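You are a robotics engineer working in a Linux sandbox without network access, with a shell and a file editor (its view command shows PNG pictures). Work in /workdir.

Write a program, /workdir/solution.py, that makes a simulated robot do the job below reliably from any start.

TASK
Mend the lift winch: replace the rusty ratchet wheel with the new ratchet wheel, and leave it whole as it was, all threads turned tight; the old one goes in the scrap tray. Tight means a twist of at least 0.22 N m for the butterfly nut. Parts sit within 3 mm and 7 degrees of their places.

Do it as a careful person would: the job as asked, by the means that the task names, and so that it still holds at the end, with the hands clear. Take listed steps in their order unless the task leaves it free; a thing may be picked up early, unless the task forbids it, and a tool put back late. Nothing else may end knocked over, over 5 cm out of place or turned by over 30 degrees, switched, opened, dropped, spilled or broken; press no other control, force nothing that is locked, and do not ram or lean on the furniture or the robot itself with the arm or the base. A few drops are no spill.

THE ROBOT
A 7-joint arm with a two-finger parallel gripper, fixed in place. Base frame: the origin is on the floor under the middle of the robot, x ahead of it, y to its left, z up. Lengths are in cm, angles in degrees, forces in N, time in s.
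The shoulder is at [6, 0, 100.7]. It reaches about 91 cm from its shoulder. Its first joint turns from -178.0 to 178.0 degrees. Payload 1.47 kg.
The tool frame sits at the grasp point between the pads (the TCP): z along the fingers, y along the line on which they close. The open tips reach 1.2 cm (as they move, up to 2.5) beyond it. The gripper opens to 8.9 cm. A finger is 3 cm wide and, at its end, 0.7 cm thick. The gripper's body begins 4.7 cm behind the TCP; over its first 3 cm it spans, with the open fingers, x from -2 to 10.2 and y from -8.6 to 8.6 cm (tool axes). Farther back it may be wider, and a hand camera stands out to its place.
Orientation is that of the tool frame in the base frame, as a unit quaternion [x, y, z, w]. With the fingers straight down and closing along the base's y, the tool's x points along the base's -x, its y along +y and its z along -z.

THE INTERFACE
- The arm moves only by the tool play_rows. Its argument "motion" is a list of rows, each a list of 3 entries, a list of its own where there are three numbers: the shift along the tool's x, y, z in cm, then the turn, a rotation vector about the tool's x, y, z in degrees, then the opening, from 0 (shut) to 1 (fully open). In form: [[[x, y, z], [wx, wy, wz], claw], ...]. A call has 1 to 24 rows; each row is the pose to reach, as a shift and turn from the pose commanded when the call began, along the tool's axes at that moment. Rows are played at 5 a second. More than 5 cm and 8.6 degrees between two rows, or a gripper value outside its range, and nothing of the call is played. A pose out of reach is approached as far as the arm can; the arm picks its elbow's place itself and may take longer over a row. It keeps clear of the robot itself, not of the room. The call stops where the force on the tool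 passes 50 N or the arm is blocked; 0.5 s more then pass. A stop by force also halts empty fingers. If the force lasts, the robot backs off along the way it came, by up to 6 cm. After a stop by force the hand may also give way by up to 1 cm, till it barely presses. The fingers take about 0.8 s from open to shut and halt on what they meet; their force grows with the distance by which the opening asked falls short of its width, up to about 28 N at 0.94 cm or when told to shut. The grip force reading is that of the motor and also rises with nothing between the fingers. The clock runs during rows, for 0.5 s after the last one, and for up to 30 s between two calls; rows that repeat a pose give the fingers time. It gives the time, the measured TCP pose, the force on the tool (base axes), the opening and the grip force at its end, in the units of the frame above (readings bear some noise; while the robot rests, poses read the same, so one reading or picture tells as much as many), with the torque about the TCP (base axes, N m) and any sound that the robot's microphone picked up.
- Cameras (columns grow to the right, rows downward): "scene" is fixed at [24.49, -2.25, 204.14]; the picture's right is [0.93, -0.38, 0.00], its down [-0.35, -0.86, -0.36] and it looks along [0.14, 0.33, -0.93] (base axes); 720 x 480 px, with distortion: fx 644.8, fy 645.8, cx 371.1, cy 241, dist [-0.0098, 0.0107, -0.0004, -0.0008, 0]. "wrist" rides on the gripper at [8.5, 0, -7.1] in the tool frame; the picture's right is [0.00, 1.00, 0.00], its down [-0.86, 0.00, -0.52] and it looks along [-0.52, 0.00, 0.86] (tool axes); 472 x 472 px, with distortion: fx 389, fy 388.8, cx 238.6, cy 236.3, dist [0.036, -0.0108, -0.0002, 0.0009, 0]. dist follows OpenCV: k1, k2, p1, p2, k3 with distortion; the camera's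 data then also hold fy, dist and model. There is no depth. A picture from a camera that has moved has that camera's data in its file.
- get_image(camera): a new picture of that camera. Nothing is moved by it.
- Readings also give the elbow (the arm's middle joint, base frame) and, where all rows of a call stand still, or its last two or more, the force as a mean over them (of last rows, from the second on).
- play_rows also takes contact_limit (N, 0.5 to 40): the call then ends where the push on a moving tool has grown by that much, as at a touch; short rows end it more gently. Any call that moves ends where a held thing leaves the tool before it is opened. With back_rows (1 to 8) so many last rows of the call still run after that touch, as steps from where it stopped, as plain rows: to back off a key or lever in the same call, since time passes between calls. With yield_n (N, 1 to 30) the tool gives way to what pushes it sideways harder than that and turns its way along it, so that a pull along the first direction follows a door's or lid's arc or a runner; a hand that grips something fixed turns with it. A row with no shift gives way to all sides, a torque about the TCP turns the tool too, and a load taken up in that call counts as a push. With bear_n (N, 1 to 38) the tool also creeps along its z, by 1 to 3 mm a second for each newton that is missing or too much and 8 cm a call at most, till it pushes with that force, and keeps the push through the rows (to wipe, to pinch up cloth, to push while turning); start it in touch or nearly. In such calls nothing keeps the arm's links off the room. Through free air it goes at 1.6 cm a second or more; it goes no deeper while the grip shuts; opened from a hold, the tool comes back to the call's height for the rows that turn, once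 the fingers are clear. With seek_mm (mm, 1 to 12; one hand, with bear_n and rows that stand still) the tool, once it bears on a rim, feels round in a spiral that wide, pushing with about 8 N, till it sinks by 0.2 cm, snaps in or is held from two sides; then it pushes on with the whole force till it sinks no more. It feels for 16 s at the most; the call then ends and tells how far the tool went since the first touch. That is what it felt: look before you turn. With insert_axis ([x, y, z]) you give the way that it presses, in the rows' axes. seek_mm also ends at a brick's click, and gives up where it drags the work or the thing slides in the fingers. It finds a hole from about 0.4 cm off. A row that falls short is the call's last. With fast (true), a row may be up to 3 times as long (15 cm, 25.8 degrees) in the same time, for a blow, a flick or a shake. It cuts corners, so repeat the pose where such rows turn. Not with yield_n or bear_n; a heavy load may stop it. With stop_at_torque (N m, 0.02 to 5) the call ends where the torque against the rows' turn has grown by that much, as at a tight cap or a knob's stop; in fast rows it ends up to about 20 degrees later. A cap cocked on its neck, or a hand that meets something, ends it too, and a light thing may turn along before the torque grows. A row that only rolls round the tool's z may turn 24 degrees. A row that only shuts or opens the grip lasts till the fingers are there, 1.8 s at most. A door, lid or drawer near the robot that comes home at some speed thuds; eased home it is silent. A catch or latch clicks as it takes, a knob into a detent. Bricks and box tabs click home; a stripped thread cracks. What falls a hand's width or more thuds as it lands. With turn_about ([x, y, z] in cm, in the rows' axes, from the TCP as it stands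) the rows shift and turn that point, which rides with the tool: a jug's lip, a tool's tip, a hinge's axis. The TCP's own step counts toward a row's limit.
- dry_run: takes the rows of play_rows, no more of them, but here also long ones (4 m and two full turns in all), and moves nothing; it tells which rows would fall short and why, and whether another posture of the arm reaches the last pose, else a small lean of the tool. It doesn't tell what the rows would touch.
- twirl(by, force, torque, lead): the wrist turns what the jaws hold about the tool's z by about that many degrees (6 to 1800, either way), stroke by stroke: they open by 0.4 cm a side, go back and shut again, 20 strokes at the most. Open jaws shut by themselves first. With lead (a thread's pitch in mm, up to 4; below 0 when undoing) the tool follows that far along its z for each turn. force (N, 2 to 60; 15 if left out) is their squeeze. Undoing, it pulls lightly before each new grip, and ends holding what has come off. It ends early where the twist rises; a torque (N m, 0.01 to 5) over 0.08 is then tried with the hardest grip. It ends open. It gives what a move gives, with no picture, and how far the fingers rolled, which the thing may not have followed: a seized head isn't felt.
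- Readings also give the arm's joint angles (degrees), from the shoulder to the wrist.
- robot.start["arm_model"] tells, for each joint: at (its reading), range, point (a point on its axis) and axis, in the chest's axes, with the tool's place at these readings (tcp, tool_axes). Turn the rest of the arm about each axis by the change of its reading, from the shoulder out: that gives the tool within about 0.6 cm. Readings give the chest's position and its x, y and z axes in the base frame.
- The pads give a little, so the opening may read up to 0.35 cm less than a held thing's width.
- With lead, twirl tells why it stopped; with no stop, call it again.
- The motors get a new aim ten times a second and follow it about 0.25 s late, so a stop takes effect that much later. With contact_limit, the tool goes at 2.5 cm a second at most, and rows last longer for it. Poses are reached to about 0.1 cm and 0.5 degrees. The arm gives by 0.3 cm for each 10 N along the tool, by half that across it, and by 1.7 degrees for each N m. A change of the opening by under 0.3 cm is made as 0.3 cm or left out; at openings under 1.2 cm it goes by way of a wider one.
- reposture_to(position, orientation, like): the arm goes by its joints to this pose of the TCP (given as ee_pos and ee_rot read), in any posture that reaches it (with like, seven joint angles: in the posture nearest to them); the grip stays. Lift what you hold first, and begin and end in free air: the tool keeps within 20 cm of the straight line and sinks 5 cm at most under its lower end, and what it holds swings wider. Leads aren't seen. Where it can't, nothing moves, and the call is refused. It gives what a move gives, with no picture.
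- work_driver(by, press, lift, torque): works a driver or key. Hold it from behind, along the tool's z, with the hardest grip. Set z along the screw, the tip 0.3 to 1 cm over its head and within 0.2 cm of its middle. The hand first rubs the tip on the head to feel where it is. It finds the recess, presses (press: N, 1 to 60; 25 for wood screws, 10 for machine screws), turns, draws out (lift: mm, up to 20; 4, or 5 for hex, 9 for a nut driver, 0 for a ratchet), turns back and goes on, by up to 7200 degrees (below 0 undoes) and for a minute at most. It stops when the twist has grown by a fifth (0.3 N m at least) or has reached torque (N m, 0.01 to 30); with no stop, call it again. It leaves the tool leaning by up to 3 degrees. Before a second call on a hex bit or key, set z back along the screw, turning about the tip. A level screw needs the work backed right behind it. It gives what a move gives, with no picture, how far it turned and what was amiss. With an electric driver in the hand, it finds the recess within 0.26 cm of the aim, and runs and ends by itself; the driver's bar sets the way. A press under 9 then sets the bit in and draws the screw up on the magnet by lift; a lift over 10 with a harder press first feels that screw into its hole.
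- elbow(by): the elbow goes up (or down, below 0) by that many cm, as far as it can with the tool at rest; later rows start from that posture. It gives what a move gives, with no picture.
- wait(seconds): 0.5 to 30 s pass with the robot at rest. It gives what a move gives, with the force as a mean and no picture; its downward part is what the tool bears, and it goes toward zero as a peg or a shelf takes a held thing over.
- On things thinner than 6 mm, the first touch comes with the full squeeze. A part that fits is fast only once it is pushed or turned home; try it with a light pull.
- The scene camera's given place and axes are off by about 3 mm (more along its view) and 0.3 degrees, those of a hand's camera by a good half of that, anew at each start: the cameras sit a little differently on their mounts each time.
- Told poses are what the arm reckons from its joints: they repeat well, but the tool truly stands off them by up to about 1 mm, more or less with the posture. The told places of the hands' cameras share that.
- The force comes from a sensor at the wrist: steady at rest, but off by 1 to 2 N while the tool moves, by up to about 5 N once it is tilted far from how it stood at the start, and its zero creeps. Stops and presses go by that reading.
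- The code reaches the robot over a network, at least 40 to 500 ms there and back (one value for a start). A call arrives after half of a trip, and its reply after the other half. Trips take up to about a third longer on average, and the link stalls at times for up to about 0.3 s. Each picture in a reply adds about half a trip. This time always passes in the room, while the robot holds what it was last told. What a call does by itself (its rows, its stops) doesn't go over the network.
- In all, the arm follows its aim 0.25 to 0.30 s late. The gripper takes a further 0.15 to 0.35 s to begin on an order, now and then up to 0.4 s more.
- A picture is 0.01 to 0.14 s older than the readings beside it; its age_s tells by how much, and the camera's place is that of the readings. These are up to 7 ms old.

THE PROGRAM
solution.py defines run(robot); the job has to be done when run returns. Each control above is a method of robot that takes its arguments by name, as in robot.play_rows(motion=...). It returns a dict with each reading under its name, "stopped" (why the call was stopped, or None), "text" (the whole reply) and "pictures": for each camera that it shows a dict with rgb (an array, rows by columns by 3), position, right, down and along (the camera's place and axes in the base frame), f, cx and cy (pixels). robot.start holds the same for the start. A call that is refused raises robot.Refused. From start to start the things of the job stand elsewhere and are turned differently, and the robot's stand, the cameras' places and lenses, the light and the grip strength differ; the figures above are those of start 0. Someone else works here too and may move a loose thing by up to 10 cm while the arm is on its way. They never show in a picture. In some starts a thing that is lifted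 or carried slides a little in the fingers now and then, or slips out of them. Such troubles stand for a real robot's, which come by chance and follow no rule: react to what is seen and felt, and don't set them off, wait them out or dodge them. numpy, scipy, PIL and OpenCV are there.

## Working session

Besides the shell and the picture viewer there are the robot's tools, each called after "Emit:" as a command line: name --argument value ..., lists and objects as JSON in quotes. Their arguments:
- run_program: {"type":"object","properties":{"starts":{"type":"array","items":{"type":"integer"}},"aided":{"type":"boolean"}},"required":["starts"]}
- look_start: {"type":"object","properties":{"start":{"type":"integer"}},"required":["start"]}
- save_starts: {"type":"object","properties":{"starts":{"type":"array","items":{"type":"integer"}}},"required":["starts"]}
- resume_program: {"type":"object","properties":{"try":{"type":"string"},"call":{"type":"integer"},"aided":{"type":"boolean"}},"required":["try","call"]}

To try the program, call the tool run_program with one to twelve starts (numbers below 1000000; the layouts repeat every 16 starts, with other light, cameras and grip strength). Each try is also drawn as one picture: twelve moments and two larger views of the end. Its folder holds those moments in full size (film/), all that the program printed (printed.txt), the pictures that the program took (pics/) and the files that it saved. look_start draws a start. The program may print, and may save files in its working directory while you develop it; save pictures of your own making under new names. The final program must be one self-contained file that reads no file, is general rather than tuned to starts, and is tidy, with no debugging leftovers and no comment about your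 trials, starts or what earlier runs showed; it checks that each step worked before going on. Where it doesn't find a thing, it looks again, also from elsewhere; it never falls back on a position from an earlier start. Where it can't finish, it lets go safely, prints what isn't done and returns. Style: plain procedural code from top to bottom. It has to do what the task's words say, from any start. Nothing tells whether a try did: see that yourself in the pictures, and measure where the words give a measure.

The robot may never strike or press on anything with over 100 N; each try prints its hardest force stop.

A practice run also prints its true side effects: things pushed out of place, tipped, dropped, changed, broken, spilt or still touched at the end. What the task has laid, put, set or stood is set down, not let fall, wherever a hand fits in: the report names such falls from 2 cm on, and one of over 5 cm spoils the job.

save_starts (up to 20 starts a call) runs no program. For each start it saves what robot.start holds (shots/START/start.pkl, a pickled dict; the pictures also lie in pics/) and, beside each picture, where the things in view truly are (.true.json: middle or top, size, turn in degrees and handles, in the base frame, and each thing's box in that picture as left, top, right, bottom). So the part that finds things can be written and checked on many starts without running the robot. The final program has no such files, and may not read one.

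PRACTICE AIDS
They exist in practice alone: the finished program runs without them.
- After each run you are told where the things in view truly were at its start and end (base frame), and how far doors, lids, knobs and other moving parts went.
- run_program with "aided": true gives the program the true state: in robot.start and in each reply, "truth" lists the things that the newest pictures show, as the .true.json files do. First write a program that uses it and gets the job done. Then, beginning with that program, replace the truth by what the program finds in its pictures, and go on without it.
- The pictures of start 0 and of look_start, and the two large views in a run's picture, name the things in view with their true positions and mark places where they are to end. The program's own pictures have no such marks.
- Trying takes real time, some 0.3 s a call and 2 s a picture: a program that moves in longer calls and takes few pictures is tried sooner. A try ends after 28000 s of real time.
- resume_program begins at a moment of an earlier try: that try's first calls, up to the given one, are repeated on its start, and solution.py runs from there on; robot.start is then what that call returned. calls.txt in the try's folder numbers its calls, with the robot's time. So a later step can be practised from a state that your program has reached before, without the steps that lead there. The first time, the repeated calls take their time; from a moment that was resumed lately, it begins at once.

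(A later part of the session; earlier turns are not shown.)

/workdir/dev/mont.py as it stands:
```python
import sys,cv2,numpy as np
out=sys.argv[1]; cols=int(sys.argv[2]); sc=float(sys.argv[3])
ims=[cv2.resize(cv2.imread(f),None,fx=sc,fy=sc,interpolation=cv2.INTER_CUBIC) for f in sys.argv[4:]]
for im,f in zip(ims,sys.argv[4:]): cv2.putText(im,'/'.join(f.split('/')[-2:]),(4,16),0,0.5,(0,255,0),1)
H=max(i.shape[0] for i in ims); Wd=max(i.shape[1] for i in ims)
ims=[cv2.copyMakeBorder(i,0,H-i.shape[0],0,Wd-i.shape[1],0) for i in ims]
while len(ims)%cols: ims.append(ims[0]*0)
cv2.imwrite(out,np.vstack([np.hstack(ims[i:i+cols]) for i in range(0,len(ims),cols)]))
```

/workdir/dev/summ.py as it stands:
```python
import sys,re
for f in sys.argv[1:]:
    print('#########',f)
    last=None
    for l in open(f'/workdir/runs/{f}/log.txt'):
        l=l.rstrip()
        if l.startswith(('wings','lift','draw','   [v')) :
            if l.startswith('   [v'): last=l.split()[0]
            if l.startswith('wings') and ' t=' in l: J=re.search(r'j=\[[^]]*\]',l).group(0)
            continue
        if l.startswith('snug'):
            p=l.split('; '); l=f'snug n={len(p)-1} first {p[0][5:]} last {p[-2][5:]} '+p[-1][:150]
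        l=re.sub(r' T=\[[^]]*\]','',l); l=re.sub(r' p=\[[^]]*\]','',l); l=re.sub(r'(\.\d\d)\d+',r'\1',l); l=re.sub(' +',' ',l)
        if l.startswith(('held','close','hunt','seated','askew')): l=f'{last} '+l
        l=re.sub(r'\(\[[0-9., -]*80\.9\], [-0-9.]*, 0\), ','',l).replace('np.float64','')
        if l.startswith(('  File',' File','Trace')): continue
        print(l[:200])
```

```bash
cd /workdir/dev; python3 summ.py 021_start80 | grep -v "^hunt\|^v.* hunt\|^still\|^feel\|^snug\|\] hunt" | sed -n '/install crank.s nut/,$p' | cut -c1-190 | head -70
```

```text
===== install crank's nut 1177.2
[v84] close crank's nut 0 [32.21 55.73 74.03] ypr [152.9 0. 0. ] 0.0 [([35.8, 78.7, 74.8], 159.0, 90)]
[v87] askew crank's nut [36.79 78.27 74.18] ypr [108.3 16.1 1.8] 0.62 [([35.8, 78.7, 74.8], 159.0, 90)]
pinch crank's nut none
Taking the crank off, since the crank's nut lies where the fingers can't get at it.
[v88] held crank was [-3.9 0. 3.7] ypr [180. 0. 180.] now [-3.9 -0.05 3.63] ypr [-179.9 1.2 -180. ] 0.63 [([25.8, 56.2, 82.4], -45.0, 15)]
lay crank True 0.19 [([25.9, 56.1, 76.6], -45.0, 14)]
[v91] askew crank's nut [37.12 78.32 74.17] ypr [128.8 62.1 -10.7] 0.66 [([35.8, 78.7, 74.8], 159.0, 90)]
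pinch crank's nut none
Taking the guard's nut off, since the crank's nut lies where the fingers can't get at it.
lay guard's nut True 0.02 [([35.4, 57.3, 75.0], 137.0, 0), ([35.8, 78.7, 74.8], 159.0, 90)]
[v95] askew crank's nut [36.68 77.96 74.36] ypr [150.5 40.4 12.9] 0.63 [([35.4, 57.3, 75.0], 137.0, 0), ([35.8, 78.7, 74.8], 159.0, 90)]
pinch crank's nut none
Taking the ratchet guard off, since the crank's nut lies where the fingers can't get at it.
DROP ratchet guard [ 0. -0. 8.9] plain 1388.6
Beginning the step anew: the ratchet guard slipped out of the fingers.
[v98] askew ratchet guard [37.91 39.88 78.92] ypr [-50.9 -7.6 5.2] 0.97 [([38.7, 38.8, 80.0], -51.0, 9)]
[v99] close ratchet guard 4 [37.91 39.9 78.93] ypr [-50.9 -7.4 5.4] 0.95 [([38.7, 38.8, 80.0], -51.0, 9)]
[v100] held ratchet guard was [ 1.63 -0. 2.46] ypr [180. -0.1 180. ] now [ 1.63 -0. 2.47] ypr [-179.9 0.4 -180. ] 0.94 [([20.0, 49.8, 80.9], -51.0, 0)]
lay ratchet guard True 0.09 [([20.1, 49.8, 75.0], -51.0, 1)]
[v103] askew crank's nut [18.11 53.43 74.28] ypr [172.8 9.9 -77.5] 0.46 [([35.4, 57.3, 75.0], 137.0, 0), ([35.8, 78.7, 74.8], 159.0, 90)]
[v106] askew crank's nut [18.01 53.15 73.72] ypr [168.2 -6.1 -40.5] 0.42 [([35.4, 57.3, 75.0], 137.0, 0), ([35.8, 78.7, 74.8], 159.0, 90)]
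[v109] askew crank's nut [23.76 47.83 72.56] ypr [-157.7 16.1 -5.3] 0.4 [([35.4, 57.3, 75.0], 137.0, 0), ([35.8, 78.7, 74.8], 159.0, 90)]
[v112] askew crank's nut [19.71 52.35 73.82] ypr [102.3 6.4 16.4] 0.44 [([35.4, 57.3, 75.0], 137.0, 0), ([35.8, 78.7, 74.8], 159.0, 90)]
[v115] askew crank's nut [15.97 52.6 74.57] ypr [ 59.6 -31.4 54.3] 0.34 [([35.4, 57.3, 75.0], 137.0, 0), ([35.8, 78.7, 74.8], 159.0, 90)]
[v118] askew crank's nut [20.8 46.53 73.46] ypr [122.6 2.1 -35. ] 0.51 [([35.4, 57.3, 75.0], 137.0, 0), ([35.8, 78.7, 74.8], 159.0, 90)]
[v121] askew crank's nut [22.58 49.73 74.19] ypr [-70.3 9.5 -16.4] 0.38 [([35.4, 57.3, 75.0], 137.0, 0), ([35.8, 78.7, 74.8], 159.0, 90)]
[v124] askew crank's nut [23.71 48.18 73.71] ypr [154. 23.7 35.7] 0.45 [([35.4, 57.3, 75.0], 137.0, 0), ([35.8, 78.7, 74.8], 159.0, 90)]
[v127] askew crank's nut None 0.0 [([35.4, 57.3, 75.0], 137.0, 0), ([35.8, 78.7, 74.8], 159.0, 90)]
 return step(job, part)
 take(job, part)
 ~~~~^^^^^^^^^^^
 push_free(job, part)
 ~~~~~~~~~^^^^^^^^^^^
 raise Hemmed(f"the {part.name} lies where the fingers can't get at it")
<run_path>.Hemmed: the crank's nut lies where the fingers can't get at it

During handling of the above exception, another exception occurred:

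 return step(job, part)
 take(job, part)
 ~~~~^^^^^^^^^^^
 push_free(job, part)
 ~~~~~~~~~^^^^^^^^^^^
 raise Hemmed(f"the {part.name} lies where the fingers can't get at it")
<run_path>.Hemmed: the crank's nut lies where the fingers can't get at it

During handling of the above exception, another exception occurred:

 return step(job, part)
 take(job, part)
 ~~~~^^^^^^^^^^^
 push_free(job, part)
 ~~~~~~~~~^^^^^^^^^^^
 raise Hemmed(f"the {part.name} lies where the fingers can't get at it")
<run_path>.Hemmed: the crank's nut lies where the fingers can't get at it

During handling of the above exception, another exception occurred:

 see_through(job, *steps[0])
 ~~~~~~~~~~~^^^^^^^^^^^^^^^^
 see_through(job, remove, other)
 ~~~~~~~~~~~^^^^^^^^^^^^^^^^^^^^
 see_through(job, remove, other)
 ~~~~~~~~~~~^^^^^^^^^^^^^^^^^^^^
 see_through(job, remove, other)
 ~~~~~~~~~~~^^^^^^^^^^^^^^^^^^^^
 return step(job, part)
 locate(job, part)
 ~~~~~~^^^^^^^^^^^
```

```bash
cd /workdir/dev; python3 summ.py 021_start114 | sed -n '/remove guard.s nut/,$p' | cut -c1-200 | head -24;  python3 summ.py 021_start116 | sed -n '/install crank.s nut/,$p' | cut -c1-200 | head -22
```

```text
===== remove guard's nut 167.8
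DROP guard's nut [-2.4 8. 8.6] plain 272.4
Beginning the step anew: the guard's nut slipped out of the fingers.
eased [8.7, 26.8, 45.0, 108.3, -23.1, 54.4, -66.1] t=280.9 yaw=131.0 F=[0.0,-0.5,0.2] op=1.99 j=[47,13,2,99,-1,69,-82]
[v09] hunt guard's nut [44.25 26.59 74. ] ypr [-135.2 0. 0. ] 0.36 [([38.5, 38.4, 75.4], 161.0, 90), ([34.6, 51.0, 75.0], -43.0, 0)]
[v10] hunt guard's nut [36.23 26.93 74. ] ypr [-43.2 0. 0. ] 0.0 [([38.5, 38.4, 75.4], 161.0, 90), ([34.6, 51.0, 75.0], -43.0, 0)]
[v11] hunt guard's nut None 0.0 [([38.5, 38.4, 75.4], 161.0, 90), ([34.6, 51.0, 75.0], -43.0, 0)]
[v11] askew guard's nut [42.87 29.87 77.76] ypr [-139.2 31.9 81.9] 0.51 [([38.5, 38.4, 75.4], 161.0, 90), ([34.6, 51.0, 75.0], -43.0, 0)]
[v12] hunt guard's nut None 0.0 [([38.5, 38.4, 75.4], 161.0, 90), ([34.6, 51.0, 75.0], -43.0, 0)]
[v13] hunt guard's nut [39.39 24.85 74. ] ypr [-59.7 0. 0. ] 0.43 [([38.5, 38.4, 75.4], 161.0, 90), ([34.6, 51.0, 75.0], -43.0, 0)]
[v14] hunt guard's nut [42.28 26. 74. ] ypr [0.2 0. 0. ] 0.0 [([38.5, 38.4, 75.4], 161.0, 90), ([34.6, 51.0, 75.0], -43.0, 0)]
[v14] askew guard's nut [40.26 38.82 75.59] ypr [-49.4 24.9 112.1] 0.42 [([38.5, 38.4, 75.4], 161.0, 90), ([34.6, 51.0, 75.0], -43.0, 0)]
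[v15] hunt guard's nut None 0.0 [([38.5, 38.4, 75.4], 161.0, 90), ([34.6, 51.0, 75.0], -43.0, 0)]
[v16] hunt guard's nut None 0.0 [([38.5, 38.4, 75.4], 161.0, 90), ([34.6, 51.0, 75.0], -43.0, 0)]
[v17] hunt guard's nut None 0.0 [([38.5, 38.4, 75.4], 161.0, 90), ([34.6, 51.0, 75.0], -43.0, 0)]
[v17] askew guard's nut [40.17 39.1 75.66] ypr [-64.6 -54.8 113.4] 0.46 [([38.5, 38.4, 75.4], 161.0, 90), ([34.6, 51.0, 75.0], -43.0, 0)]
[v18] hunt guard's nut None 0.0 [([38.5, 38.4, 75.4], 161.0, 90), ([34.6, 51.0, 75.0], -43.0, 0)]
[v19] hunt guard's nut [32.92 28.38 74. ] ypr [87.9 0. 0. ] 0.0 [([38.5, 38.4, 75.4], 161.0, 90), ([34.6, 51.0, 75.0], -43.0, 0)]
[v20] hunt guard's nut None 0.0 [([38.5, 38.4, 75.4], 161.0, 90), ([34.6, 51.0, 75.0], -43.0, 0)]
[v20] askew guard's nut [35.05 34.75 78.81] ypr [ 84.4 -43.4 16.6] 0.6 [([38.5, 38.4, 75.4], 161.0, 90), ([34.6, 51.0, 75.0], -43.0, 0)]
pinch guard's nut [35.37 35.76 82.84] ypr [-84.1 0. 180. ] 0.4 in hand [1.8 0.25 3.21] [0.8 6.6] -1 [0. 0. 1.]
[v21] close guard's nut 4 [35.31 34.55 78.51] ypr [ 86.3 -43.5 16.5] 0.45 [([38.5, 38.4, 75.4], 161.0, 90), ([34.6, 51.0, 75.0], -43.0, 0)]
[v22] hunt guard's nut [34.4 52.92 74. ] ypr [-134.7 0. 0. ] 0.09 [([38.5, 38.4, 75.4], 161.0, 90), ([34.6, 51.0, 75.0], -43.0, 0)]
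[v23] hunt guard's nut None 0.0 [([38.5, 38.4, 75.4], 161.0, 90), ([34.6, 51.0, 75.0], -43.0, 0)]
===== install crank's nut 999.7
[v60] close crank's nut 0 [35.26 50.62 74.03] ypr [154.2 0. 0. ] 0.0 [([4.1, 45.8, 0.8], 16.0, 90)]
[v61] hunt crank's nut [54.58 24.92 74.03] ypr [-89.9 0. 0. ] 0.55 [([4.1, 45.8, 0.8], 16.0, 90)]
[v62] hunt crank's nut None 0.0 [([4.1, 45.8, 0.8], 16.0, 90)]
[v63] hunt crank's nut None 0.0 [([4.1, 45.8, 0.8], 16.0, 90)]
[v63] askew crank's nut [54.36 25.4 74.16] ypr [-86.3 13.8 -10.8] 0.59 [([4.1, 45.8, 0.8], 16.0, 90)]
pinch crank's nut [53.92 25.06 76.64] ypr [ 3.7 0. 180. ] 3.68 in hand [ 0.68 -0.03 1.36] [0.9 7.4] -9 [-0. 0. 1.]
[v64] close crank's nut 4 [54.71 24.98 74.1 ] ypr [-92.3 8. -2.4] 0.14 [([4.1, 45.8, 0.8], 16.0, 90)]
[v65] hunt crank's nut None 0.0 [([4.1, 45.8, 0.8], 16.0, 90)]
[v66] hunt crank's nut None 0.0 [([4.1, 45.8, 0.8], 16.0, 90)]
[v67] hunt crank's nut [49.67 24.38 74.03] ypr [-66.9 0. 0. ] 0.55 [([4.1, 45.8, 0.8], 16.0, 90)]
[v67] askew crank's nut [49.94 24.27 73.83] ypr [-66.6 -9.8 8.5] 0.57 [([4.1, 45.8, 0.8], 16.0, 90)]
pinch crank's nut [49.91 22.95 77.45] ypr [ -60.5 24.6 -169. ] 0.4 in hand [-0.19 0.02 2.85] [0. 0.] -3 [-0.16 -0.07 0.98]
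[v68] close crank's nut 4 [49.76 24.22 74.73] ypr [-10.2 -27.8 -15.6] 0.21 [([4.1, 45.8, 0.8], 16.0, 90)]
[v69] hunt crank's nut None 0.0 [([4.1, 45.8, 0.8], 16.0, 90)]
[v70] hunt crank's nut [45.89 24.52 74.03] ypr [136.7 0. 0. ] 0.47 [([4.1, 45.8, 0.8], 16.0, 90)]
[v71] hunt crank's nut [51.39 24.22 74.03] ypr [124.2 0. 0. ] 0.53 [([4.1, 45.8, 0.8], 16.0, 90)]
[v71] askew crank's nut [46.92 34.32 79.83] ypr [-63.1 6.2 170.5] 0.33 [([4.1, 45.8, 0.8], 16.0, 90)]
[v72] hunt crank's nut [52.19 25.75 74.03] ypr [-70.6 0. 0. ] 0.0 [([4.1, 45.8, 0.8], 16.0, 90)]
[v73] hunt crank's nut [39.7 27.85 74.03] ypr [93.4 0. 0. ] 0.0 [([4.1, 45.8, 0.8], 16.0, 90)]
[v74] hunt crank's nut None 0.0 [([4.1, 45.8, 0.8], 16.0, 90)]
[v74] askew crank's nut [49.81 33.86 81.35] ypr [-106.5 73.4 107.2] 0.38 [([4.1, 45.8, 0.8], 16.0, 90)]
```

```bash
cd /workdir/dev; cat t20.py; grep -n "DROP" ../runs/021_start80/log.txt ../runs/021_start116/log.txt ../runs/021_start79/log.txt; python3 t20.py 021_start80 nut | cut -c1-200 | tail -22;  python3 t20.py 021_start116 nut | cut -c1-200 | tail -16; python3 mont.py v.png 3 1 ../runs/021_start114/v09.jpg ../runs/021_start114/v10.jpg ../runs/021_start114/v11.jpg ../runs/021_start114/v12.jpg ../runs/021_start114/v13.jpg ../runs/021_start114/v14.jpg
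```

```text
import pickle,glob,sys
last=None
for f in sorted(glob.glob(f'/workdir/runs/{sys.argv[1]}/v*.pkl')):
    d=pickle.load(open(f,'rb')); st=d['state']
    s=[(t['name'][:12],t['centre'],t['yaw'],t['tilt']) for t in st['truth'] if any(k in t['name'] for k in sys.argv[2:])]
    if s!=last: print(f[-7:],st['time'],s)
    last=s
../runs/021_start80/log.txt:35:DROP crank [-1.1  1.3 10.7] plain 168.5
../runs/021_start80/log.txt:59:DROP crank [-13.4   6.3   9.5] pinch 231.1
../runs/021_start80/log.txt:89:DROP guard's nut [-12.6   3.2   6.6] plain 399.9
../runs/021_start80/log.txt:123:DROP rusty wheel [-2.3  2.7 10.9] plain 520.8
../runs/021_start80/log.txt:145:DROP new wheel [-11.2  -2.3   7.8] plain 586.3
../runs/021_start80/log.txt:157:DROP new wheel [-8.4  4.4 10. ] plain 624.5
../runs/021_start80/log.txt:206:DROP ratchet guard [-22.8  -4.1   6.2] plain 780.6
../runs/021_start80/log.txt:233:DROP guard's nut [2.3 2.7 8.7] plain 857.3
../runs/021_start80/log.txt:360:DROP ratchet guard [ 0.  -0.   8.9] plain 1388.6
../runs/021_start116/log.txt:32:DROP crank's nut [-7.   8.  11.5] plain 166.6
../runs/021_start116/log.txt:46:DROP crank's nut [-9.2  7.9  6.3] plain 208.8
../runs/021_start116/log.txt:63:DROP crank [-7.9  6.8 11. ] plain 271.4
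../runs/021_start116/log.txt:95:DROP guard's nut [-10.5  -3.3   8.4] plain 435.0
../runs/021_start116/log.txt:113:DROP ratchet guard [-10.4   8.7  10.8] plain 501.1
../runs/021_start116/log.txt:126:DROP ratchet guard [-15.7  10.6   7.6] plain 545.1
../runs/021_start116/log.txt:156:DROP new wheel [ 0.  -0.  11.2] plain 648.1
../runs/021_start116/log.txt:206:DROP crank [-8.3  6.4 10.8] plain 898.1
../runs/021_start79/log.txt:30:DROP crank's nut [-7.   8.  11.5] plain 144.1
../runs/021_start79/log.txt:43:DROP crank's nut [-11.    8.6   6.3] plain 180.8
../runs/021_start79/log.txt:56:DROP crank [-5.9  6.7 11.3] plain 219.5
../runs/021_start79/log.txt:94:DROP ratchet guard [-1.1  1.3 10.7] plain 412.7
../runs/021_start79/log.txt:114:DROP rusty wheel [ 1.6  6.4 11.5] plain 499.2
../runs/021_start79/log.txt:162:DROP ratchet guard [-11.9   3.   10.9] plain 647.5
../runs/021_start79/log.txt:196:DROP guard's nut [-10.8  10.7   6.3] pinch 765.0
v08.pkl 175.9 [('butterfly nu', [40.7, 37.1, 80.9], -45.0, 0), ('butterfly nu', [32.3, 58.2, 75.0], -4.0, 0)]
100.pkl 1437.0 [('butterfly nu', [35.4, 57.3, 75.0], 137.0, 0), ('butterfly nu', [35.8, 78.7, 74.8], 159.0, 90)]
v11.pkl 192.8 [('butterfly nu', [40.7, 37.1, 80.9], -45.0, 0), ('butterfly nu', [32.3, 58.2, 75.0], -4.0, 0)]
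110.pkl 1500.5 [('butterfly nu', [35.4, 57.3, 75.0], 137.0, 0), ('butterfly nu', [35.8, 78.7, 74.8], 159.0, 90)]
v12.pkl 198.7 [('butterfly nu', [40.7, 37.1, 80.9], -45.0, 0), ('butterfly nu', [32.3, 58.2, 75.0], -4.0, 0)]
120.pkl 1553.3 [('butterfly nu', [35.4, 57.3, 75.0], 137.0, 0), ('butterfly nu', [35.8, 78.7, 74.8], 159.0, 90)]
v13.pkl 203.0 [('butterfly nu', [40.7, 37.1, 80.9], -45.0, 0), ('butterfly nu', [32.3, 58.2, 75.0], -4.0, 0)]
v16.pkl 239.9 [('butterfly nu', [40.7, 37.1, 80.9], -45.0, 0), ('butterfly nu', [35.8, 78.7, 74.8], 159.0, 90)]
v21.pkl 407.6 [('butterfly nu', [31.3, 51.2, 75.0], -43.0, 0), ('butterfly nu', [35.8, 78.7, 74.8], 159.0, 90)]
v25.pkl 443.3 [('butterfly nu', [36.0, 53.3, 75.0], -43.0, 0), ('butterfly nu', [35.8, 78.7, 74.8], 159.0, 90)]
v29.pkl 474.2 [('butterfly nu', [29.3, 52.0, 81.0], -43.0, 0), ('butterfly nu', [35.8, 78.7, 74.8], 159.0, 90)]
v30.pkl 500.7 [('butterfly nu', [29.3, 52.0, 75.0], -43.0, 0), ('butterfly nu', [35.8, 78.7, 74.8], 159.0, 90)]
v42.pkl 631.9 [('butterfly nu', [24.6, 53.0, 75.0], -21.0, 0), ('butterfly nu', [35.8, 78.7, 74.8], 159.0, 90)]
v58.pkl 787.9 [('butterfly nu', [25.8, 54.7, 75.0], 104.0, 0), ('butterfly nu', [35.8, 78.7, 74.8], 159.0, 90)]
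v67.pkl 857.3 [('butterfly nu', [41.4, 47.7, 84.4], 117.0, 0), ('butterfly nu', [35.8, 78.7, 74.8], 159.0, 90)]
v68.pkl 865.5 [('butterfly nu', [46.9, 44.5, 74.8], 139.0, 90), ('butterfly nu', [35.8, 78.7, 74.8], 159.0, 90)]
v72.pkl 908.7 [('butterfly nu', [23.7, 44.9, 81.4], 56.0, 31), ('butterfly nu', [35.8, 78.7, 74.8], 159.0, 90)]
v73.pkl 921.6 [('butterfly nu', [23.3, 45.4, 75.0], 57.0, 0), ('butterfly nu', [35.8, 78.7, 74.8], 159.0, 90)]
v74.pkl 934.8 [('butterfly nu', [41.4, 47.7, 84.4], 117.0, 0), ('butterfly nu', [35.8, 78.7, 74.8], 159.0, 90)]
v75.pkl 1073.0 [('butterfly nu', [40.7, 37.1, 80.9], 86.0, 0), ('butterfly nu', [35.8, 78.7, 74.8], 159.0, 90)]
v92.pkl 1353.0 [('butterfly nu', [35.3, 57.3, 81.0], 137.0, 0), ('butterfly nu', [35.8, 78.7, 74.8], 159.0, 90)]
v93.pkl 1365.3 [('butterfly nu', [35.4, 57.3, 75.0], 137.0, 0), ('butterfly nu', [35.8, 78.7, 74.8], 159.0, 90)]
v01.pkl 15.2 [('butterfly nu', [47.8, 30.0, 80.9], -45.0, 0), ('butterfly nu', [44.6, 33.2, 83.9], -45.0, 0)]
v07.pkl 178.4 [('butterfly nu', [47.8, 30.0, 80.9], -45.0, 0), ('butterfly nu', [45.1, 44.3, 75.0], 131.0, 0)]
v11.pkl 216.0 [('butterfly nu', [47.8, 30.0, 80.9], -45.0, 0), ('butterfly nu', [44.6, 44.6, 75.0], 128.0, 0)]
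v15.pkl 249.2 [('butterfly nu', [47.8, 30.0, 80.9], -45.0, 0), ('butterfly nu', [33.2, 50.3, 81.1], 128.0, 1)]
v16.pkl 278.1 [('butterfly nu', [47.8, 30.0, 80.9], -45.0, 0), ('butterfly nu', [33.2, 50.3, 75.0], 128.0, 0)]
v21.pkl 444.5 [('butterfly nu', [33.4, 38.2, 75.0], 125.0, 0), ('butterfly nu', [33.2, 50.3, 75.0], 128.0, 0)]
v25.pkl 477.6 [('butterfly nu', [30.0, 37.8, 81.0], 126.0, 0), ('butterfly nu', [33.2, 50.3, 75.0], 128.0, 0)]
v26.pkl 508.8 [('butterfly nu', [30.1, 37.8, 75.0], 126.0, 0), ('butterfly nu', [33.2, 50.3, 75.0], 128.0, 0)]
v48.pkl 729.1 [('butterfly nu', [48.5, 40.6, 84.4], 105.0, 0), ('butterfly nu', [33.2, 50.3, 75.0], 128.0, 0)]
v49.pkl 882.4 [('butterfly nu', [47.8, 30.0, 80.9], 77.0, 0), ('butterfly nu', [33.2, 50.3, 75.0], 128.0, 0)]
v51.pkl 906.2 [('butterfly nu', [47.8, 30.0, 80.9], 77.0, 0), ('butterfly nu', [4.1, 45.8, 0.8], 16.0, 90)]
```

View /workdir/dev/v.png

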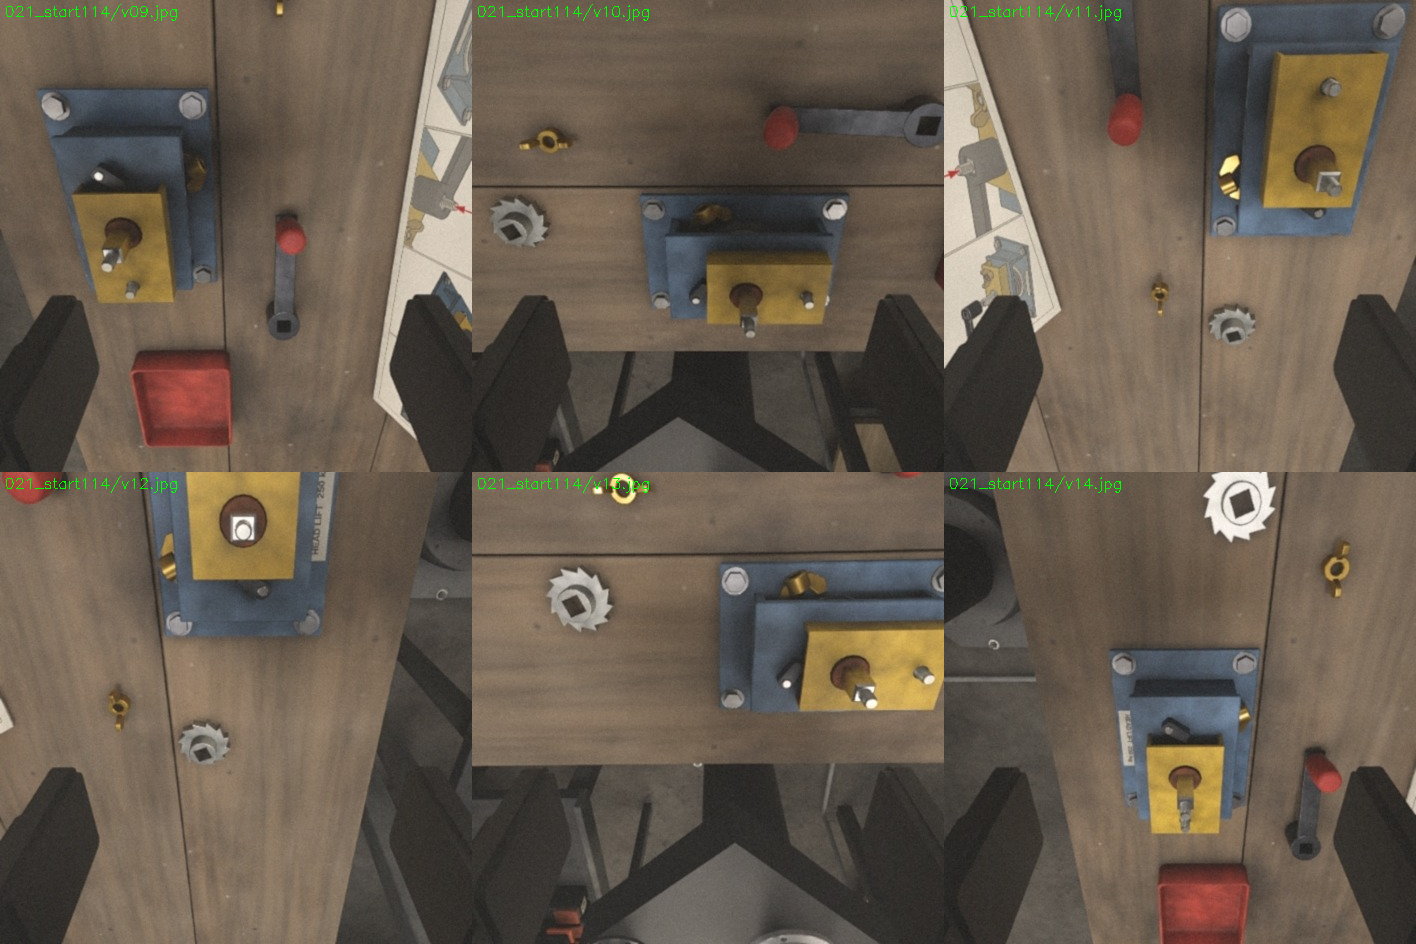

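```bash
cd /workdir/dev; python3 summ.py 021_start79 | grep -v "^hunt\|^still\|^snug\|\] hunt" | sed -n '/install ratchet guard/,$p' | cut -c1-175 | head -130
```

```text
===== install ratchet guard 581.3
[v37] askew ratchet guard [56.44 -8.59 80.29] ypr [ 45. 90. -40.1] 0.87 [([56.5, -7.6, 78.6], -95.0, 90)]
pinch ratchet guard [56.61 -6.62 79.24] ypr [ 85.2 25. 180. ] 5.81 in hand [0.03 0. 0.61] [ 0. 10.] -7 [-0. 0. 1.]
[v38] close ratchet guard 4 [56.45 -8.58 80.22] ypr [ -89.4 89.9 -174.5] 0.84 [([56.5, -7.6, 78.6], -95.0, 90)]
[v39] held ratchet guard was [-2.26 -0. -0.18] ypr [ 0.1 -65.1 179.9] now [-2.32 0.07 -0.18] ypr [ -0.3 -65.1 179.9] 0.83 [([58.9, 27.4, 81.8], 83.0, 10)]
lay ratchet guard True -0.12 [([59.0, 27.5, 75.7], 83.0, 9)]
Beginning the step anew: the ratchet guard had to be stood up first.
eased [-13.7, 43.1, 32.0, 110.6, 69.0, 33.7, -135.8] t=635.1 yaw=82.6 F=[0.0,0.1,-0.3] op=7.36 j=[26,24,1,83,0,73,-55]
[v40] close ratchet guard 0 [58.82 25.67 74.06] ypr [83.1 0. 0. ] 0.99 [([59.0, 27.3, 74.9], 83.0, 0)]
DROP ratchet guard [-11.9 3. 10.9] plain 647.5
 !! 653.9 heard: thud
Beginning the step anew: the ratchet guard slipped out of the fingers.
[v43] askew ratchet guard [66.51 13.54 74.76] ypr [-29.1 0.1 -12.7] 0.97 [([67.9, 13.0, 75.6], -29.0, 13)]
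pinch ratchet guard [67.84 13.37 77.31] ypr [-27. -11.8 169.8] 5.81 in hand [ 0.18 -0.04 0.91] [0. 0.] -1 [0.08 0.15 0.98]
[v44] close ratchet guard 4 [66.51 13.56 74.76] ypr [-29. 0.2 -12.5] 0.96 [([67.9, 13.0, 75.6], -29.0, 13)]
[v45] held ratchet guard was [-1.82 0.04 2.24] ypr [ 0. -12.2 177.3] now [-1.82 0.04 2.29] ypr [ 0. -12.4 177.3] 0.89 [([61.4, 26.5, 80.9], -27.0, 0)]
lay ratchet guard True -0.00 [([61.4, 26.5, 75.0], -27.0, 0)]
Beginning the step anew: the ratchet guard had to be stood up first.
[v46] close ratchet guard 0 [60.07 27.24 74.06] ypr [-26.5 0. 0. ] 0.99 [([61.4, 26.5, 74.9], -27.0, 0)]
[v47] held ratchet guard was [-1.66 -0. 2.37] ypr [ 0. -0.2 -180. ] now [-1.73 -0.1 2.32] ypr [ -0.1 -0.8 -180. ] 0.87 [([73.0, 7.5, 87.1], -90.0, 0)]
feel ratchet guard 0 [0. 0. 0.] 0.12 err [-0.03 -0.04] t=735.4 yaw=-89.9 F=[-0.1,0.3,-0.1] op=5.8 j=[26,38,-31,97,23,51,76] [([65.0, 0.4, 79.0], -90.0, 1)]
[v48] seated ratchet guard [0.09 0.03 0.02] ypr [-0. 0.8 -0.2] 0.91 [([64.9, 0.4, 78.9], -90.0, 0)]
===== install guard's nut 738.7
[v49] close guard's nut 0 [75.75 12.75 74.06] ypr [-38.9 0. 0. ] 0.73 [([64.9, 15.6, 74.8], -135.0, 90), ([75.7, 12.8, 75.0], -39.0, 0)]
pinch guard's nut [77.12 11.64 77. ] ypr [141.1 12. 180. ] 0.4 in hand [2.1 0. 1.36] [0. 0.] -5 [-0. -0. 1.]
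[v50] close guard's nut 0 [75.71 12.78 74.06] ypr [-38.4 0. 0. ] 0.85 [([64.9, 15.6, 74.8], -135.0, 90), ([75.7, 12.8, 75.0], -39.0, 0)]
DROP guard's nut [-10.8 10.7 6.3] pinch 765.0
Beginning the step anew: the guard's nut slipped out of the fingers.
[v53] askew guard's nut [76.3 12.26 74.07] ypr [-35.8 0.7 0.7] 0.91 [([64.9, 15.6, 74.8], -135.0, 90), ([76.2, 12.3, 75.0], -36.0, 0)]
[v54] close guard's nut 0 [76.32 12.22 74.06] ypr [-36.5 0. 0. ] 0.88 [([64.9, 15.6, 74.8], -135.0, 90), ([76.2, 12.3, 75.0], -36.0, 0)]
feel guard's nut 0 [0. 0. 0.] -0.03 err [0.04 0.09] t=813.3 yaw=67.6 F=[0.4,2.8,0.0] op=0.4 j=[-12,31,12,96,-8,54,-65] [([64.9, 15.6, 74.8], -135.0, 90), ([65.0, -2.6, 81.7], 
takes True 0.02 t=818.2 yaw=-72.8 F=[0.6,-0.3,-0.3] op=0.4 j=[8,31,-13,96,8,53,65] [([64.9, 15.6, 74.8], -135.0, 90), ([65.0, -2.6, 81.6], -73.0, 0)]
[v56] seated guard's nut [ 0.01 -0.04 -0.1 ] ypr [0.8 0. 0.5] 0.82 [([64.9, 15.6, 74.8], -135.0, 90), ([65.0, -2.6, 80.9], 37.0, 0)]
===== install crank 938.4
[v59] askew crank [69.36 34.79 74.45] ypr [ -1.5 -12.8 -0.6] 0.9 [([64.1, 35.0, 76.5], -2.0, 13)]
[v60] close crank 0 [69.42 34.81 74.38] ypr [ -1.8 -12.8 -0. ] 0.79 [([64.1, 35.0, 76.5], -2.0, 13)]
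[v61] held crank was [ 3.98 -0. 3.67] ypr [ 0. 0.1 -180. ] now [ 4. -0.09 3.53] ypr [ 0. 0.3 -180. ] 0.73 [([73.1, 13.8, 89.4], -89.0, 0)]
feel crank 0 [0. 0. 0.] 2.51 err [ 0.11 -0.02] t=980.0 yaw=-89.4 F=[-0.8,-0.1,-2.7] op=1.8 j=[24,31,-22,94,13,57,87] [([65.1, 6.7, 85.9], -90.0, 0)]
[v62] held crank was [ 4. -0. 3.53] ypr [ 0. 0.3 -180. ] now [ 4.03 -0.06 3.53] ypr [ 0.1 0.3 -180. ] 0.83 [([65.1, 6.7, 85.9], -90.0, 0)]
feel crank 1 [ 0. -0.1 0. ] 2.4 err [ 0.02 -0.02] t=984.7 yaw=-89.5 F=[-1.8,-0.4,-3.5] op=1.76 j=[24,31,-22,94,14,57,87] [([65.0, 6.7, 85.8], -90.0, 1)]
feel crank 2 [-0.04 -0.13 0. ] 0.09 err [ 0.06 -0.02] t=990.3 yaw=-89.7 F=[-0.5,0.4,-3.0] op=1.76 j=[23,33,-21,96,14,54,86] [([65.0, 6.6, 83.5], -90.0, 1)]
[v63] seated crank [0.03 0.07 0.17] ypr [-0. 0.2 -1. ] 0.81 [([65.0, 6.7, 83.4], -90.0, 2)]
===== install crank's nut 992.9
[v64] close crank's nut 0 [64.42 15.15 74.06] ypr [89.1 0. 0. ] 0.31 [([64.9, 15.6, 74.8], -135.0, 90), ([65.0, -2.6, 80.9], 37.0, 0)]
[v67] askew crank's nut [64.17 16.28 75.02] ypr [ 45.9 -11.8 91.3] 0.78 [([64.9, 15.6, 74.8], -135.0, 90), ([65.0, -2.6, 80.9], 37.0, 0)]
pinch crank's nut [64.83 15.47 77.33] ypr [ 46.1 25. 180. ] 2.08 in hand [1.1 0.13 2.07] [ 0.4 49.2] 40 [0.29 0.3 0.91]
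[v68] close crank's nut 4 [64.18 16.28 75.08] ypr [ 45.2 -14.4 90.8] 0.74 [([64.9, 15.6, 74.8], -135.0, 90), ([65.0, -2.6, 80.9], 37.0, 0)]
[v69] held crank's nut was [ 1.11 -1.04 2.04] ypr [ 0.3 37. -88.5] now [ 0.58 -1.33 2.3 ] ypr [ 0.3 37.4 -88.5] 0.36 [([62.2, 19.3, 81.6], -48.0, 48), ([65.0, -2.6, 80.9], 37.
lay crank's nut True -0.44 [([61.9, 19.7, 75.3], -48.0, 48), ([65.0, -2.6, 80.9], 37.0, 0)]
Beginning the step anew: the crank's nut had to be stood up first.
 !! 1053.1 out of reach, approached as far as the arm can: row 6 (row 6: joint 6 at its end (1 is at the shoulder); short by 0.3 cm and 9.0 degrees)
eased [-3.1, 31.9, 19.3, 116.7, -155.8, 13.7, 57.1] t=1058.5 yaw=105.5 F=[-0.4,0.0,-0.4] op=2.75 j=[19,20,-1,89,0,71,-88]
[v72] askew crank's nut [62.44 20.28 75.47] ypr [106.2 -2.1 125.5] 0.89 [([63.1, 20.6, 74.7], -73.0, 122), ([65.0, -2.6, 80.9], 37.0, 0)]
pinch crank's nut [63.87 20.73 76.81] ypr [ 16.2 12. 180. ] 3.68 in hand [-0.11 0. 2.09] [ 0.1 54.3] 49 [-0. 0. 1.]
[v73] close crank's nut 4 [62.43 20.3 75.43] ypr [106.5 -0.5 125.4] 0.87 [([63.1, 20.6, 74.7], -73.0, 122), ([65.0, -2.6, 80.9], 37.0, 0)]
[v74] held crank's nut was [-1.23 0.03 1.54] ypr [-90.4 2.1 -66.5] now [-1.21 -0.05 1.54] ypr [-90.5 2.1 -66.5] 0.66 [([64.0, 21.0, 81.2], -158.0, 50), ([65.0, -2.6, 80.9], 37
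lay crank's nut True 0.05 [([64.0, 20.9, 75.3], -158.0, 50), ([65.0, -2.6, 80.9], 37.0, 0)]
Beginning the step anew: the crank's nut had to be stood up first.
eased [67.3, 73.9, -48.0, 69.9, -10.1, 70.1, 114.8] t=1113.8 yaw=-70.3 F=[-0.8,0.6,-0.4] op=5.27 j=[22,30,-1,75,0,76,92]
[v77] askew crank's nut [64.29 20.5 75.4 ] ypr [-168.1 -0.3 -122.1] 0.91 [([64.4, 19.7, 74.7], -168.0, 122), ([65.0, -2.6, 80.9], 37.0, 0)]
pinch crank's nut [64.28 20.5 76.71] ypr [101.9 0. 180. ] 3.68 in hand [-0.99 0. 1.93] [ 0.8 103.2] 91 [-0. -0. 1.]
[v78] close crank's nut 4 [64.29 20.51 75.38] ypr [-167.5 -1.1 -121.9] 0.89 [([64.4, 19.7, 74.7], -168.0, 122), ([65.0, -2.6, 80.9], 37.0, 0)]
[v79] held crank's nut was [-0.01 0. 1.25] ypr [-90. 0.3 58.1] now [0.14 0.04 1.25] ypr [-89.2 0.3 58.1] 0.76 [([64.0, 20.6, 81.7], -166.0, 96), ([65.0, -2.6, 80.9], 37.0, 0)]
lay crank's nut True -0.12 [([64.0, 20.5, 75.5], -166.0, 96), ([65.0, -2.6, 80.9], 37.0, 0)]
Beginning the step anew: the crank's nut had to be stood up first.
[v82] askew crank's nut [63.67 21.26 74.94] ypr [ 15.2 -11.5 89.8] 0.83 [([63.9, 20.3, 74.8], -165.0, 90), ([65.0, -2.6, 80.9], 37.0, 0)]
pinch crank's nut [63.94 20.26 76.76] ypr [ 15.1 0. 180. ] 2.08 in hand [-0. 0.13 1.82] [ 0.6 49.2] 32 [-0. 0. 1.]
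[v83] close crank's nut 4 [63.68 21.25 74.87] ypr [ 15.4 -11. 89.4] 0.84 [([63.9, 20.3, 74.8], -165.0, 90), ([65.0, -2.6, 80.9], 37.0, 0)]
[v84] held crank's nut was [ 0.05 -1.04 1.74] ypr [ -0. 11.7 -90.2] now [ 0.03 -1.01 1.74] ypr [ -0.3 11.7 -90.2] 0.73 [([62.9, 21.5, 81.9], -62.0, 45), ([65.0, -2.6, 80.9], 3
lay crank's nut True -0.27 [([62.8, 21.5, 75.7], -62.0, 45), ([65.0, -2.6, 80.9], 37.0, 0)]
Beginning the step anew: the crank's nut had to be stood up first.
 !! 1209.5 out of reach, approached as far as the arm can: row 5 (row 5: the arm is stretched; short by 0.0 cm and 7.0 degrees)
eased [-4.6, 35.5, 22.8, 112.1, -152.1, 12.0, 49.8] t=1215.1 yaw=109.2 F=[-0.8,0.1,-0.5] op=3.73 j=[19,24,2,83,-1,73,-88]
[v87] askew crank's nut [63.72 21.89 75.54] ypr [ -77.8 0.7 -126.4] 0.91 [([64.5, 22.1, 74.7], -78.0, 122), ([65.0, -2.6, 80.9], 37.0, 0)]
pinch crank's nut [65.18 22.22 76.86] ypr [ 12.2 12. 180. ] 3.68 in hand [-0.11 0. 2.09] [ 0.1 55.3] 49 [-0. 0. 1.]
[v88] close crank's nut 4 [63.74 21.92 75.47] ypr [ -77.7 -1.6 -126.6] 0.85 [([64.5, 22.1, 74.7], -78.0, 122), ([65.0, -2.6, 80.9], 37.0, 0)]
[v89] held crank's nut was [-1.22 0.01 1.61] ypr [89.9 -0.7 65.7] now [-1.21 -0.04 1.71] ypr [89.5 -0.6 67.6] 0.7 [([64.0, 22.0, 81.3], -157.0, 50), ([65.0, -2.6, 80.9], 37.0,
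lay crank's nut True 0.02 [([63.9, 22.1, 75.3], -158.0, 52), ([65.0, -2.6, 80.9], 37.0, 0)]
Beginning the step anew: the crank's nut had to be stood up first.
eased [67.1, 72.7, -46.7, 69.7, -10.4, 69.8, 114.4] t=1265.5 yaw=-69.6 F=[-1.1,0.2,-0.5] op=5.27 j=[23,30,0,74,0,76,92]
[v92] askew crank's nut [64.18 21.55 75.39] ypr [-165.2 -1. -121.8] 0.92 [([64.3, 20.7, 74.7], -164.0, 122), ([65.0, -2.6, 80.9], 37.0, 0)]
pinch crank's nut [64.83 19.89 76.7 ] ypr [-57.2 -0. 180. ] 3.68 in hand [-0.8 -0.03 1.93] [ 0. 64.3] 79 [0. 0. 1.]
[v93] close crank's nut 4 [64.17 21.55 75.36] ypr [-164.8 -0.4 -121.9] 0.9 [([64.3, 20.7, 74.7], -164.0, 122), ([65.0, -2.6, 80.9], 37.0, 0)]
[v94] held crank's nut was [-1.72 -0.35 1.26] ypr [108. 1. 58.3] now [-1.73 -0.41 1.34] ypr [107.4 1.1 58.1] 0.73 [([64.5, 20.1, 81.1], -170.0, 64), ([65.0, -2.6, 80.9], 37.0,
lay crank's nut True -0.01 [([64.5, 20.1, 75.2], -170.0, 65), ([65.0, -2.6, 80.9], 37.0, 0)]
Beginning the step anew: the crank's nut had to be stood up first.
[v97] askew crank's nut [64.84 20. 75.37] ypr [ -0.5 -0.4 121.9] 0.92 [([64.8, 19.1, 74.7], 180.0, 122), ([65.0, -2.6, 80.9], 37.0, 0)]
pinch crank's nut [64.84 19.23 77.06] ypr [-90.5 -35. 180. ] 3.68 in hand [-1.15 0. 2.03] [ 0. 96.9] 93 [ 0. -0. 1.]
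[v98] close crank's nut 4 [64.86 20.01 75.38] ypr [ -0.6 0.2 121.8] 0.87 [([64.8, 19.1, 74.7], 180.0, 122), ([65.0, -2.6, 80.9], 37.0, 0)]
[v99] held crank's nut was [-1.59 0. 0.94] ypr [-89.8 0.3 -23.2] now [-1.67 -0.08 0.94] ypr [-89.8 0.3 -23.2] 0.78 [([64.4, 19.1, 80.7], -162.0, 97), ([65.0, -2.6, 80.9], 37.0
lay crank's nut True 0.05 [([64.4, 19.0, 74.8], -162.0, 97), ([65.0, -2.6, 80.9], 37.0, 0)]
Beginning the step anew: the crank's nut had to be stood up first.
[v102] askew crank's nut [63.94 20.17 74.94] ypr [ 18.6 -11. 91.1] 0.82 [([64.2, 19.2, 74.8], -162.0, 90), ([65.0, -2.6, 80.9], 37.0, 0)]
pinch crank's nut [64.04 19.1 77.09] ypr [ 18.8 12. 180. ] 2.08 in hand [0.7 0.13 2.07] [ 0.4 49.1] 37 [0.2 0.07 0.98]
[v103] close crank's nut 4 [63.95 20.16 74.9 ] ypr [ 18.6 -10.8 92.1] 0.84 [([64.2, 19.2, 74.8], -162.0, 90), ([65.0, -2.6, 80.9], 37.0, 0)]
[v104] held crank's nut was [ 0.79 -1.04 2.01] ypr [ 0.2 23.3 -88.9] now [ 0.67 -1.25 1.81] ypr [ 0.2 49.9 -88.7] 0.39 [([61.7, 19.9, 81.6], -51.0, 48), ([65.0, -2.6, 80.9], 3
lay crank's nut True 0.09 [([62.0, 19.8, 75.4], -70.0, 48), ([65.0, -2.6, 80.9], 37.0, 0)]
Beginning the step anew: the crank's nut had to be stood up first.
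eased [26.7, 30.1, 0.2, 120.7, -108.7, 34.6, 29.4] t=1421.7 yaw=88.9 F=[-0.6,-0.4,-0.3] op=2.75 j=[17,20,3,89,-1,71,-68]
[v107] askew crank's nut [62.49 20. 75.48] ypr [101.6 -1.4 126.1] 0.91 [([63.2, 20.2, 74.7], -79.0, 122), ([65.0, -2.6, 80.9], 37.0, 0)]
pinch crank's nut [63.95 20.32 76.81] ypr [ 11.6 12. 180. ] 3.68 in hand [-0.11 0. 2.09] [ 0.1 55. ] 50 [-0. 0. 1.]
[v108] close crank's nut 4 [62.49 20.01 75.43] ypr [101.8 0.2 126. ] 0.87 [([63.2, 20.2, 74.7], -79.0, 122), ([65.0, -2.6, 80.9], 37.0, 0)]
[v109] held crank's nut was [-1.21 0.02 1.58] ypr [-90.3 1.4 -65.9] now [-1.26 -0.04 1.58] ypr [-90.9 1.4 -65.9] 0.61 [([63.4, 20.5, 81.2], -159.0, 49), ([65.0, -2.6, 80.9], 3
lay crank's nut True -0.01 [([63.5, 20.5, 75.3], -159.0, 49), ([65.0, -2.6, 80.9], 37.0, 0)]
Beginning the step anew: the crank's nut had to be stood up first.
eased [67.0, 72.4, -46.3, 71.4, -12.3, 70.2, 116.3] t=1477.5 yaw=-70.4 F=[-0.7,0.0,-0.5] op=5.27 j=[22,28,-1,77,0,75,92]
[v112] askew crank's nut [63.69 19.96 75.37] ypr [ 4.5 0.2 121.2] 0.91 [([63.7, 19.1, 74.7], -175.0, 122), ([65.0, -2.6, 80.9], 37.0, 0)]
pinch crank's nut [63.75 19.18 77.09] ypr [-85.5 -35. 180. ] 3.68 in hand [-1.15 -0. 2.03] [ 0. 96.2] 91 [0. 0. 1.]
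[v113] close crank's nut 4 [63.7 19.97 75.38] ypr [ 4.1 0.7 121.5] 0.88 [([63.7, 19.1, 74.7], -175.0, 122), ([65.0, -2.6, 80.9], 37.0, 0)]
[v114] held crank's nut was [-1.61 -0. 0.93] ypr [-90.1 -0.2 -23.8] now [-1.66 -0.1 0.93] ypr [-90.7 -0.2 -23.8] 0.7 [([63.4, 19.1, 80.7], -160.0, 96), ([65.0, -2.6, 80.9], 37
lay crank's nut True 0.03 [([63.4, 19.1, 74.8], -160.0, 96), ([65.0, -2.6, 80.9], 37.0, 0)]
Beginning the step anew: the crank's nut had to be stood up first.
[v117] askew crank's nut [62.94 20.11 74.91] ypr [ 20.1 -11.3 89.2] 0.82 [([63.3, 19.2, 74.8], -160.0, 90), ([65.0, -2.6, 80.9], 37.0, 0)]
pinch crank's nut [63.95 19.37 76.74] ypr [ 19.9 0. 180. ] 2.08 in hand [-0.7 0.13 1.81] [ 0.5 48.6] 31 [-0. 0. 1.]
[v118] close crank's nut 4 [62.95 20.1 74.85] ypr [ 20.3 -11.2 89.4] 0.85 [([63.3, 19.2, 74.8], -160.0, 90), ([65.0, -2.6, 80.9], 37.0, 0)]
[v119] held crank's nut was [-0.67 -1.04 1.84] ypr [ -0.2 11.2 -90.8] now [-0.64 -0.97 1.84] ypr [ -0.4 11.2 -90.8] 0.66 [([62.5, 19.5, 82.0], -59.0, 44), ([65.0, -2.6, 80.9],
lay crank's nut True -0.31 [([62.5, 19.5, 75.7], -60.0, 44), ([65.0, -2.6, 80.9], 37.0, 0)]
Beginning the step anew: the crank's nut had to be stood up first.
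 !! 1577.3 out of reach, approached as far as the arm can: row 5 (row 5: joint 6 at its end (1 is at the shoulder); short by 0.1 cm and 4.0 degrees)
eased [-5.2, 33.7, 22.6, 114.8, -154.4, 13.1, 53.2] t=1583.4 yaw=108.6 F=[-0.7,0.0,-0.5] op=3.56 j=[17,22,4,86,-2,72,-88]
[v122] askew crank's nut [63.19 19.92 75.43] ypr [105.5 -1. 125.1] 0.9 [([63.9, 20.2, 74.7], -74.0, 122), ([65.0, -2.6, 80.9], 37.0, 0)]
pinch crank's nut [64.64 20.33 76.78] ypr [ 15.5 12. 180. ] 3.68 in hand [-0.11 0. 2.09] [ 0.1 53.9] 49 [-0. 0. 1.]
[v123] close crank's nut 4 [63.18 19.93 75.4 ] ypr [105.8 -0.5 124.9] 0.88 [([63.9, 20.2, 74.7], -74.0, 122), ([65.0, -2.6, 80.9], 37.0, 0)]
[v124] held crank's nut was [-1.26 0.01 1.63] ypr [-90.2 1. -66.6] now [-1.32 -0.03 1.63] ypr [-90.1 1. -66.6] 0.69 [([64.5, 20.6, 81.2], -161.0, 50), ([65.0, -2.6, 80.9], 37.
lay crank's nut True 0.00 [([64.5, 20.5, 75.3], -161.0, 50), ([65.0, -2.6, 80.9], 37.0, 0)]
Beginning the step anew: the crank's nut had to be stood up first.
eased [66.9, 75.1, -49.4, 68.9, -8.5, 70.3, 113.9] t=1639.4 yaw=-71.0 F=[-0.7,0.4,-0.6] op=5.27 j=[21,30,0,73,0,76,92]
[v127] askew crank's nut [64.75 20.02 75.42] ypr [ 9.6 0.1 121.5] 0.91 [([64.8, 19.2, 74.7], -169.0, 122), ([65.0, -2.6, 80.9], 37.0, 0)]
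pinch crank's nut [64.88 19.25 77.13] ypr [-80.4 -35. 180. ] 3.68 in hand [-1.15 -0. 2.03] [ 0. 96.5] 91 [0. 0. 1.]
[v128] close crank's nut 4 [64.77 20.05 75.42] ypr [ 9.4 0.6 120.7] 0.86 [([64.8, 19.2, 74.7], -169.0, 122), ([65.0, -2.6, 80.9], 37.0, 0)]
```

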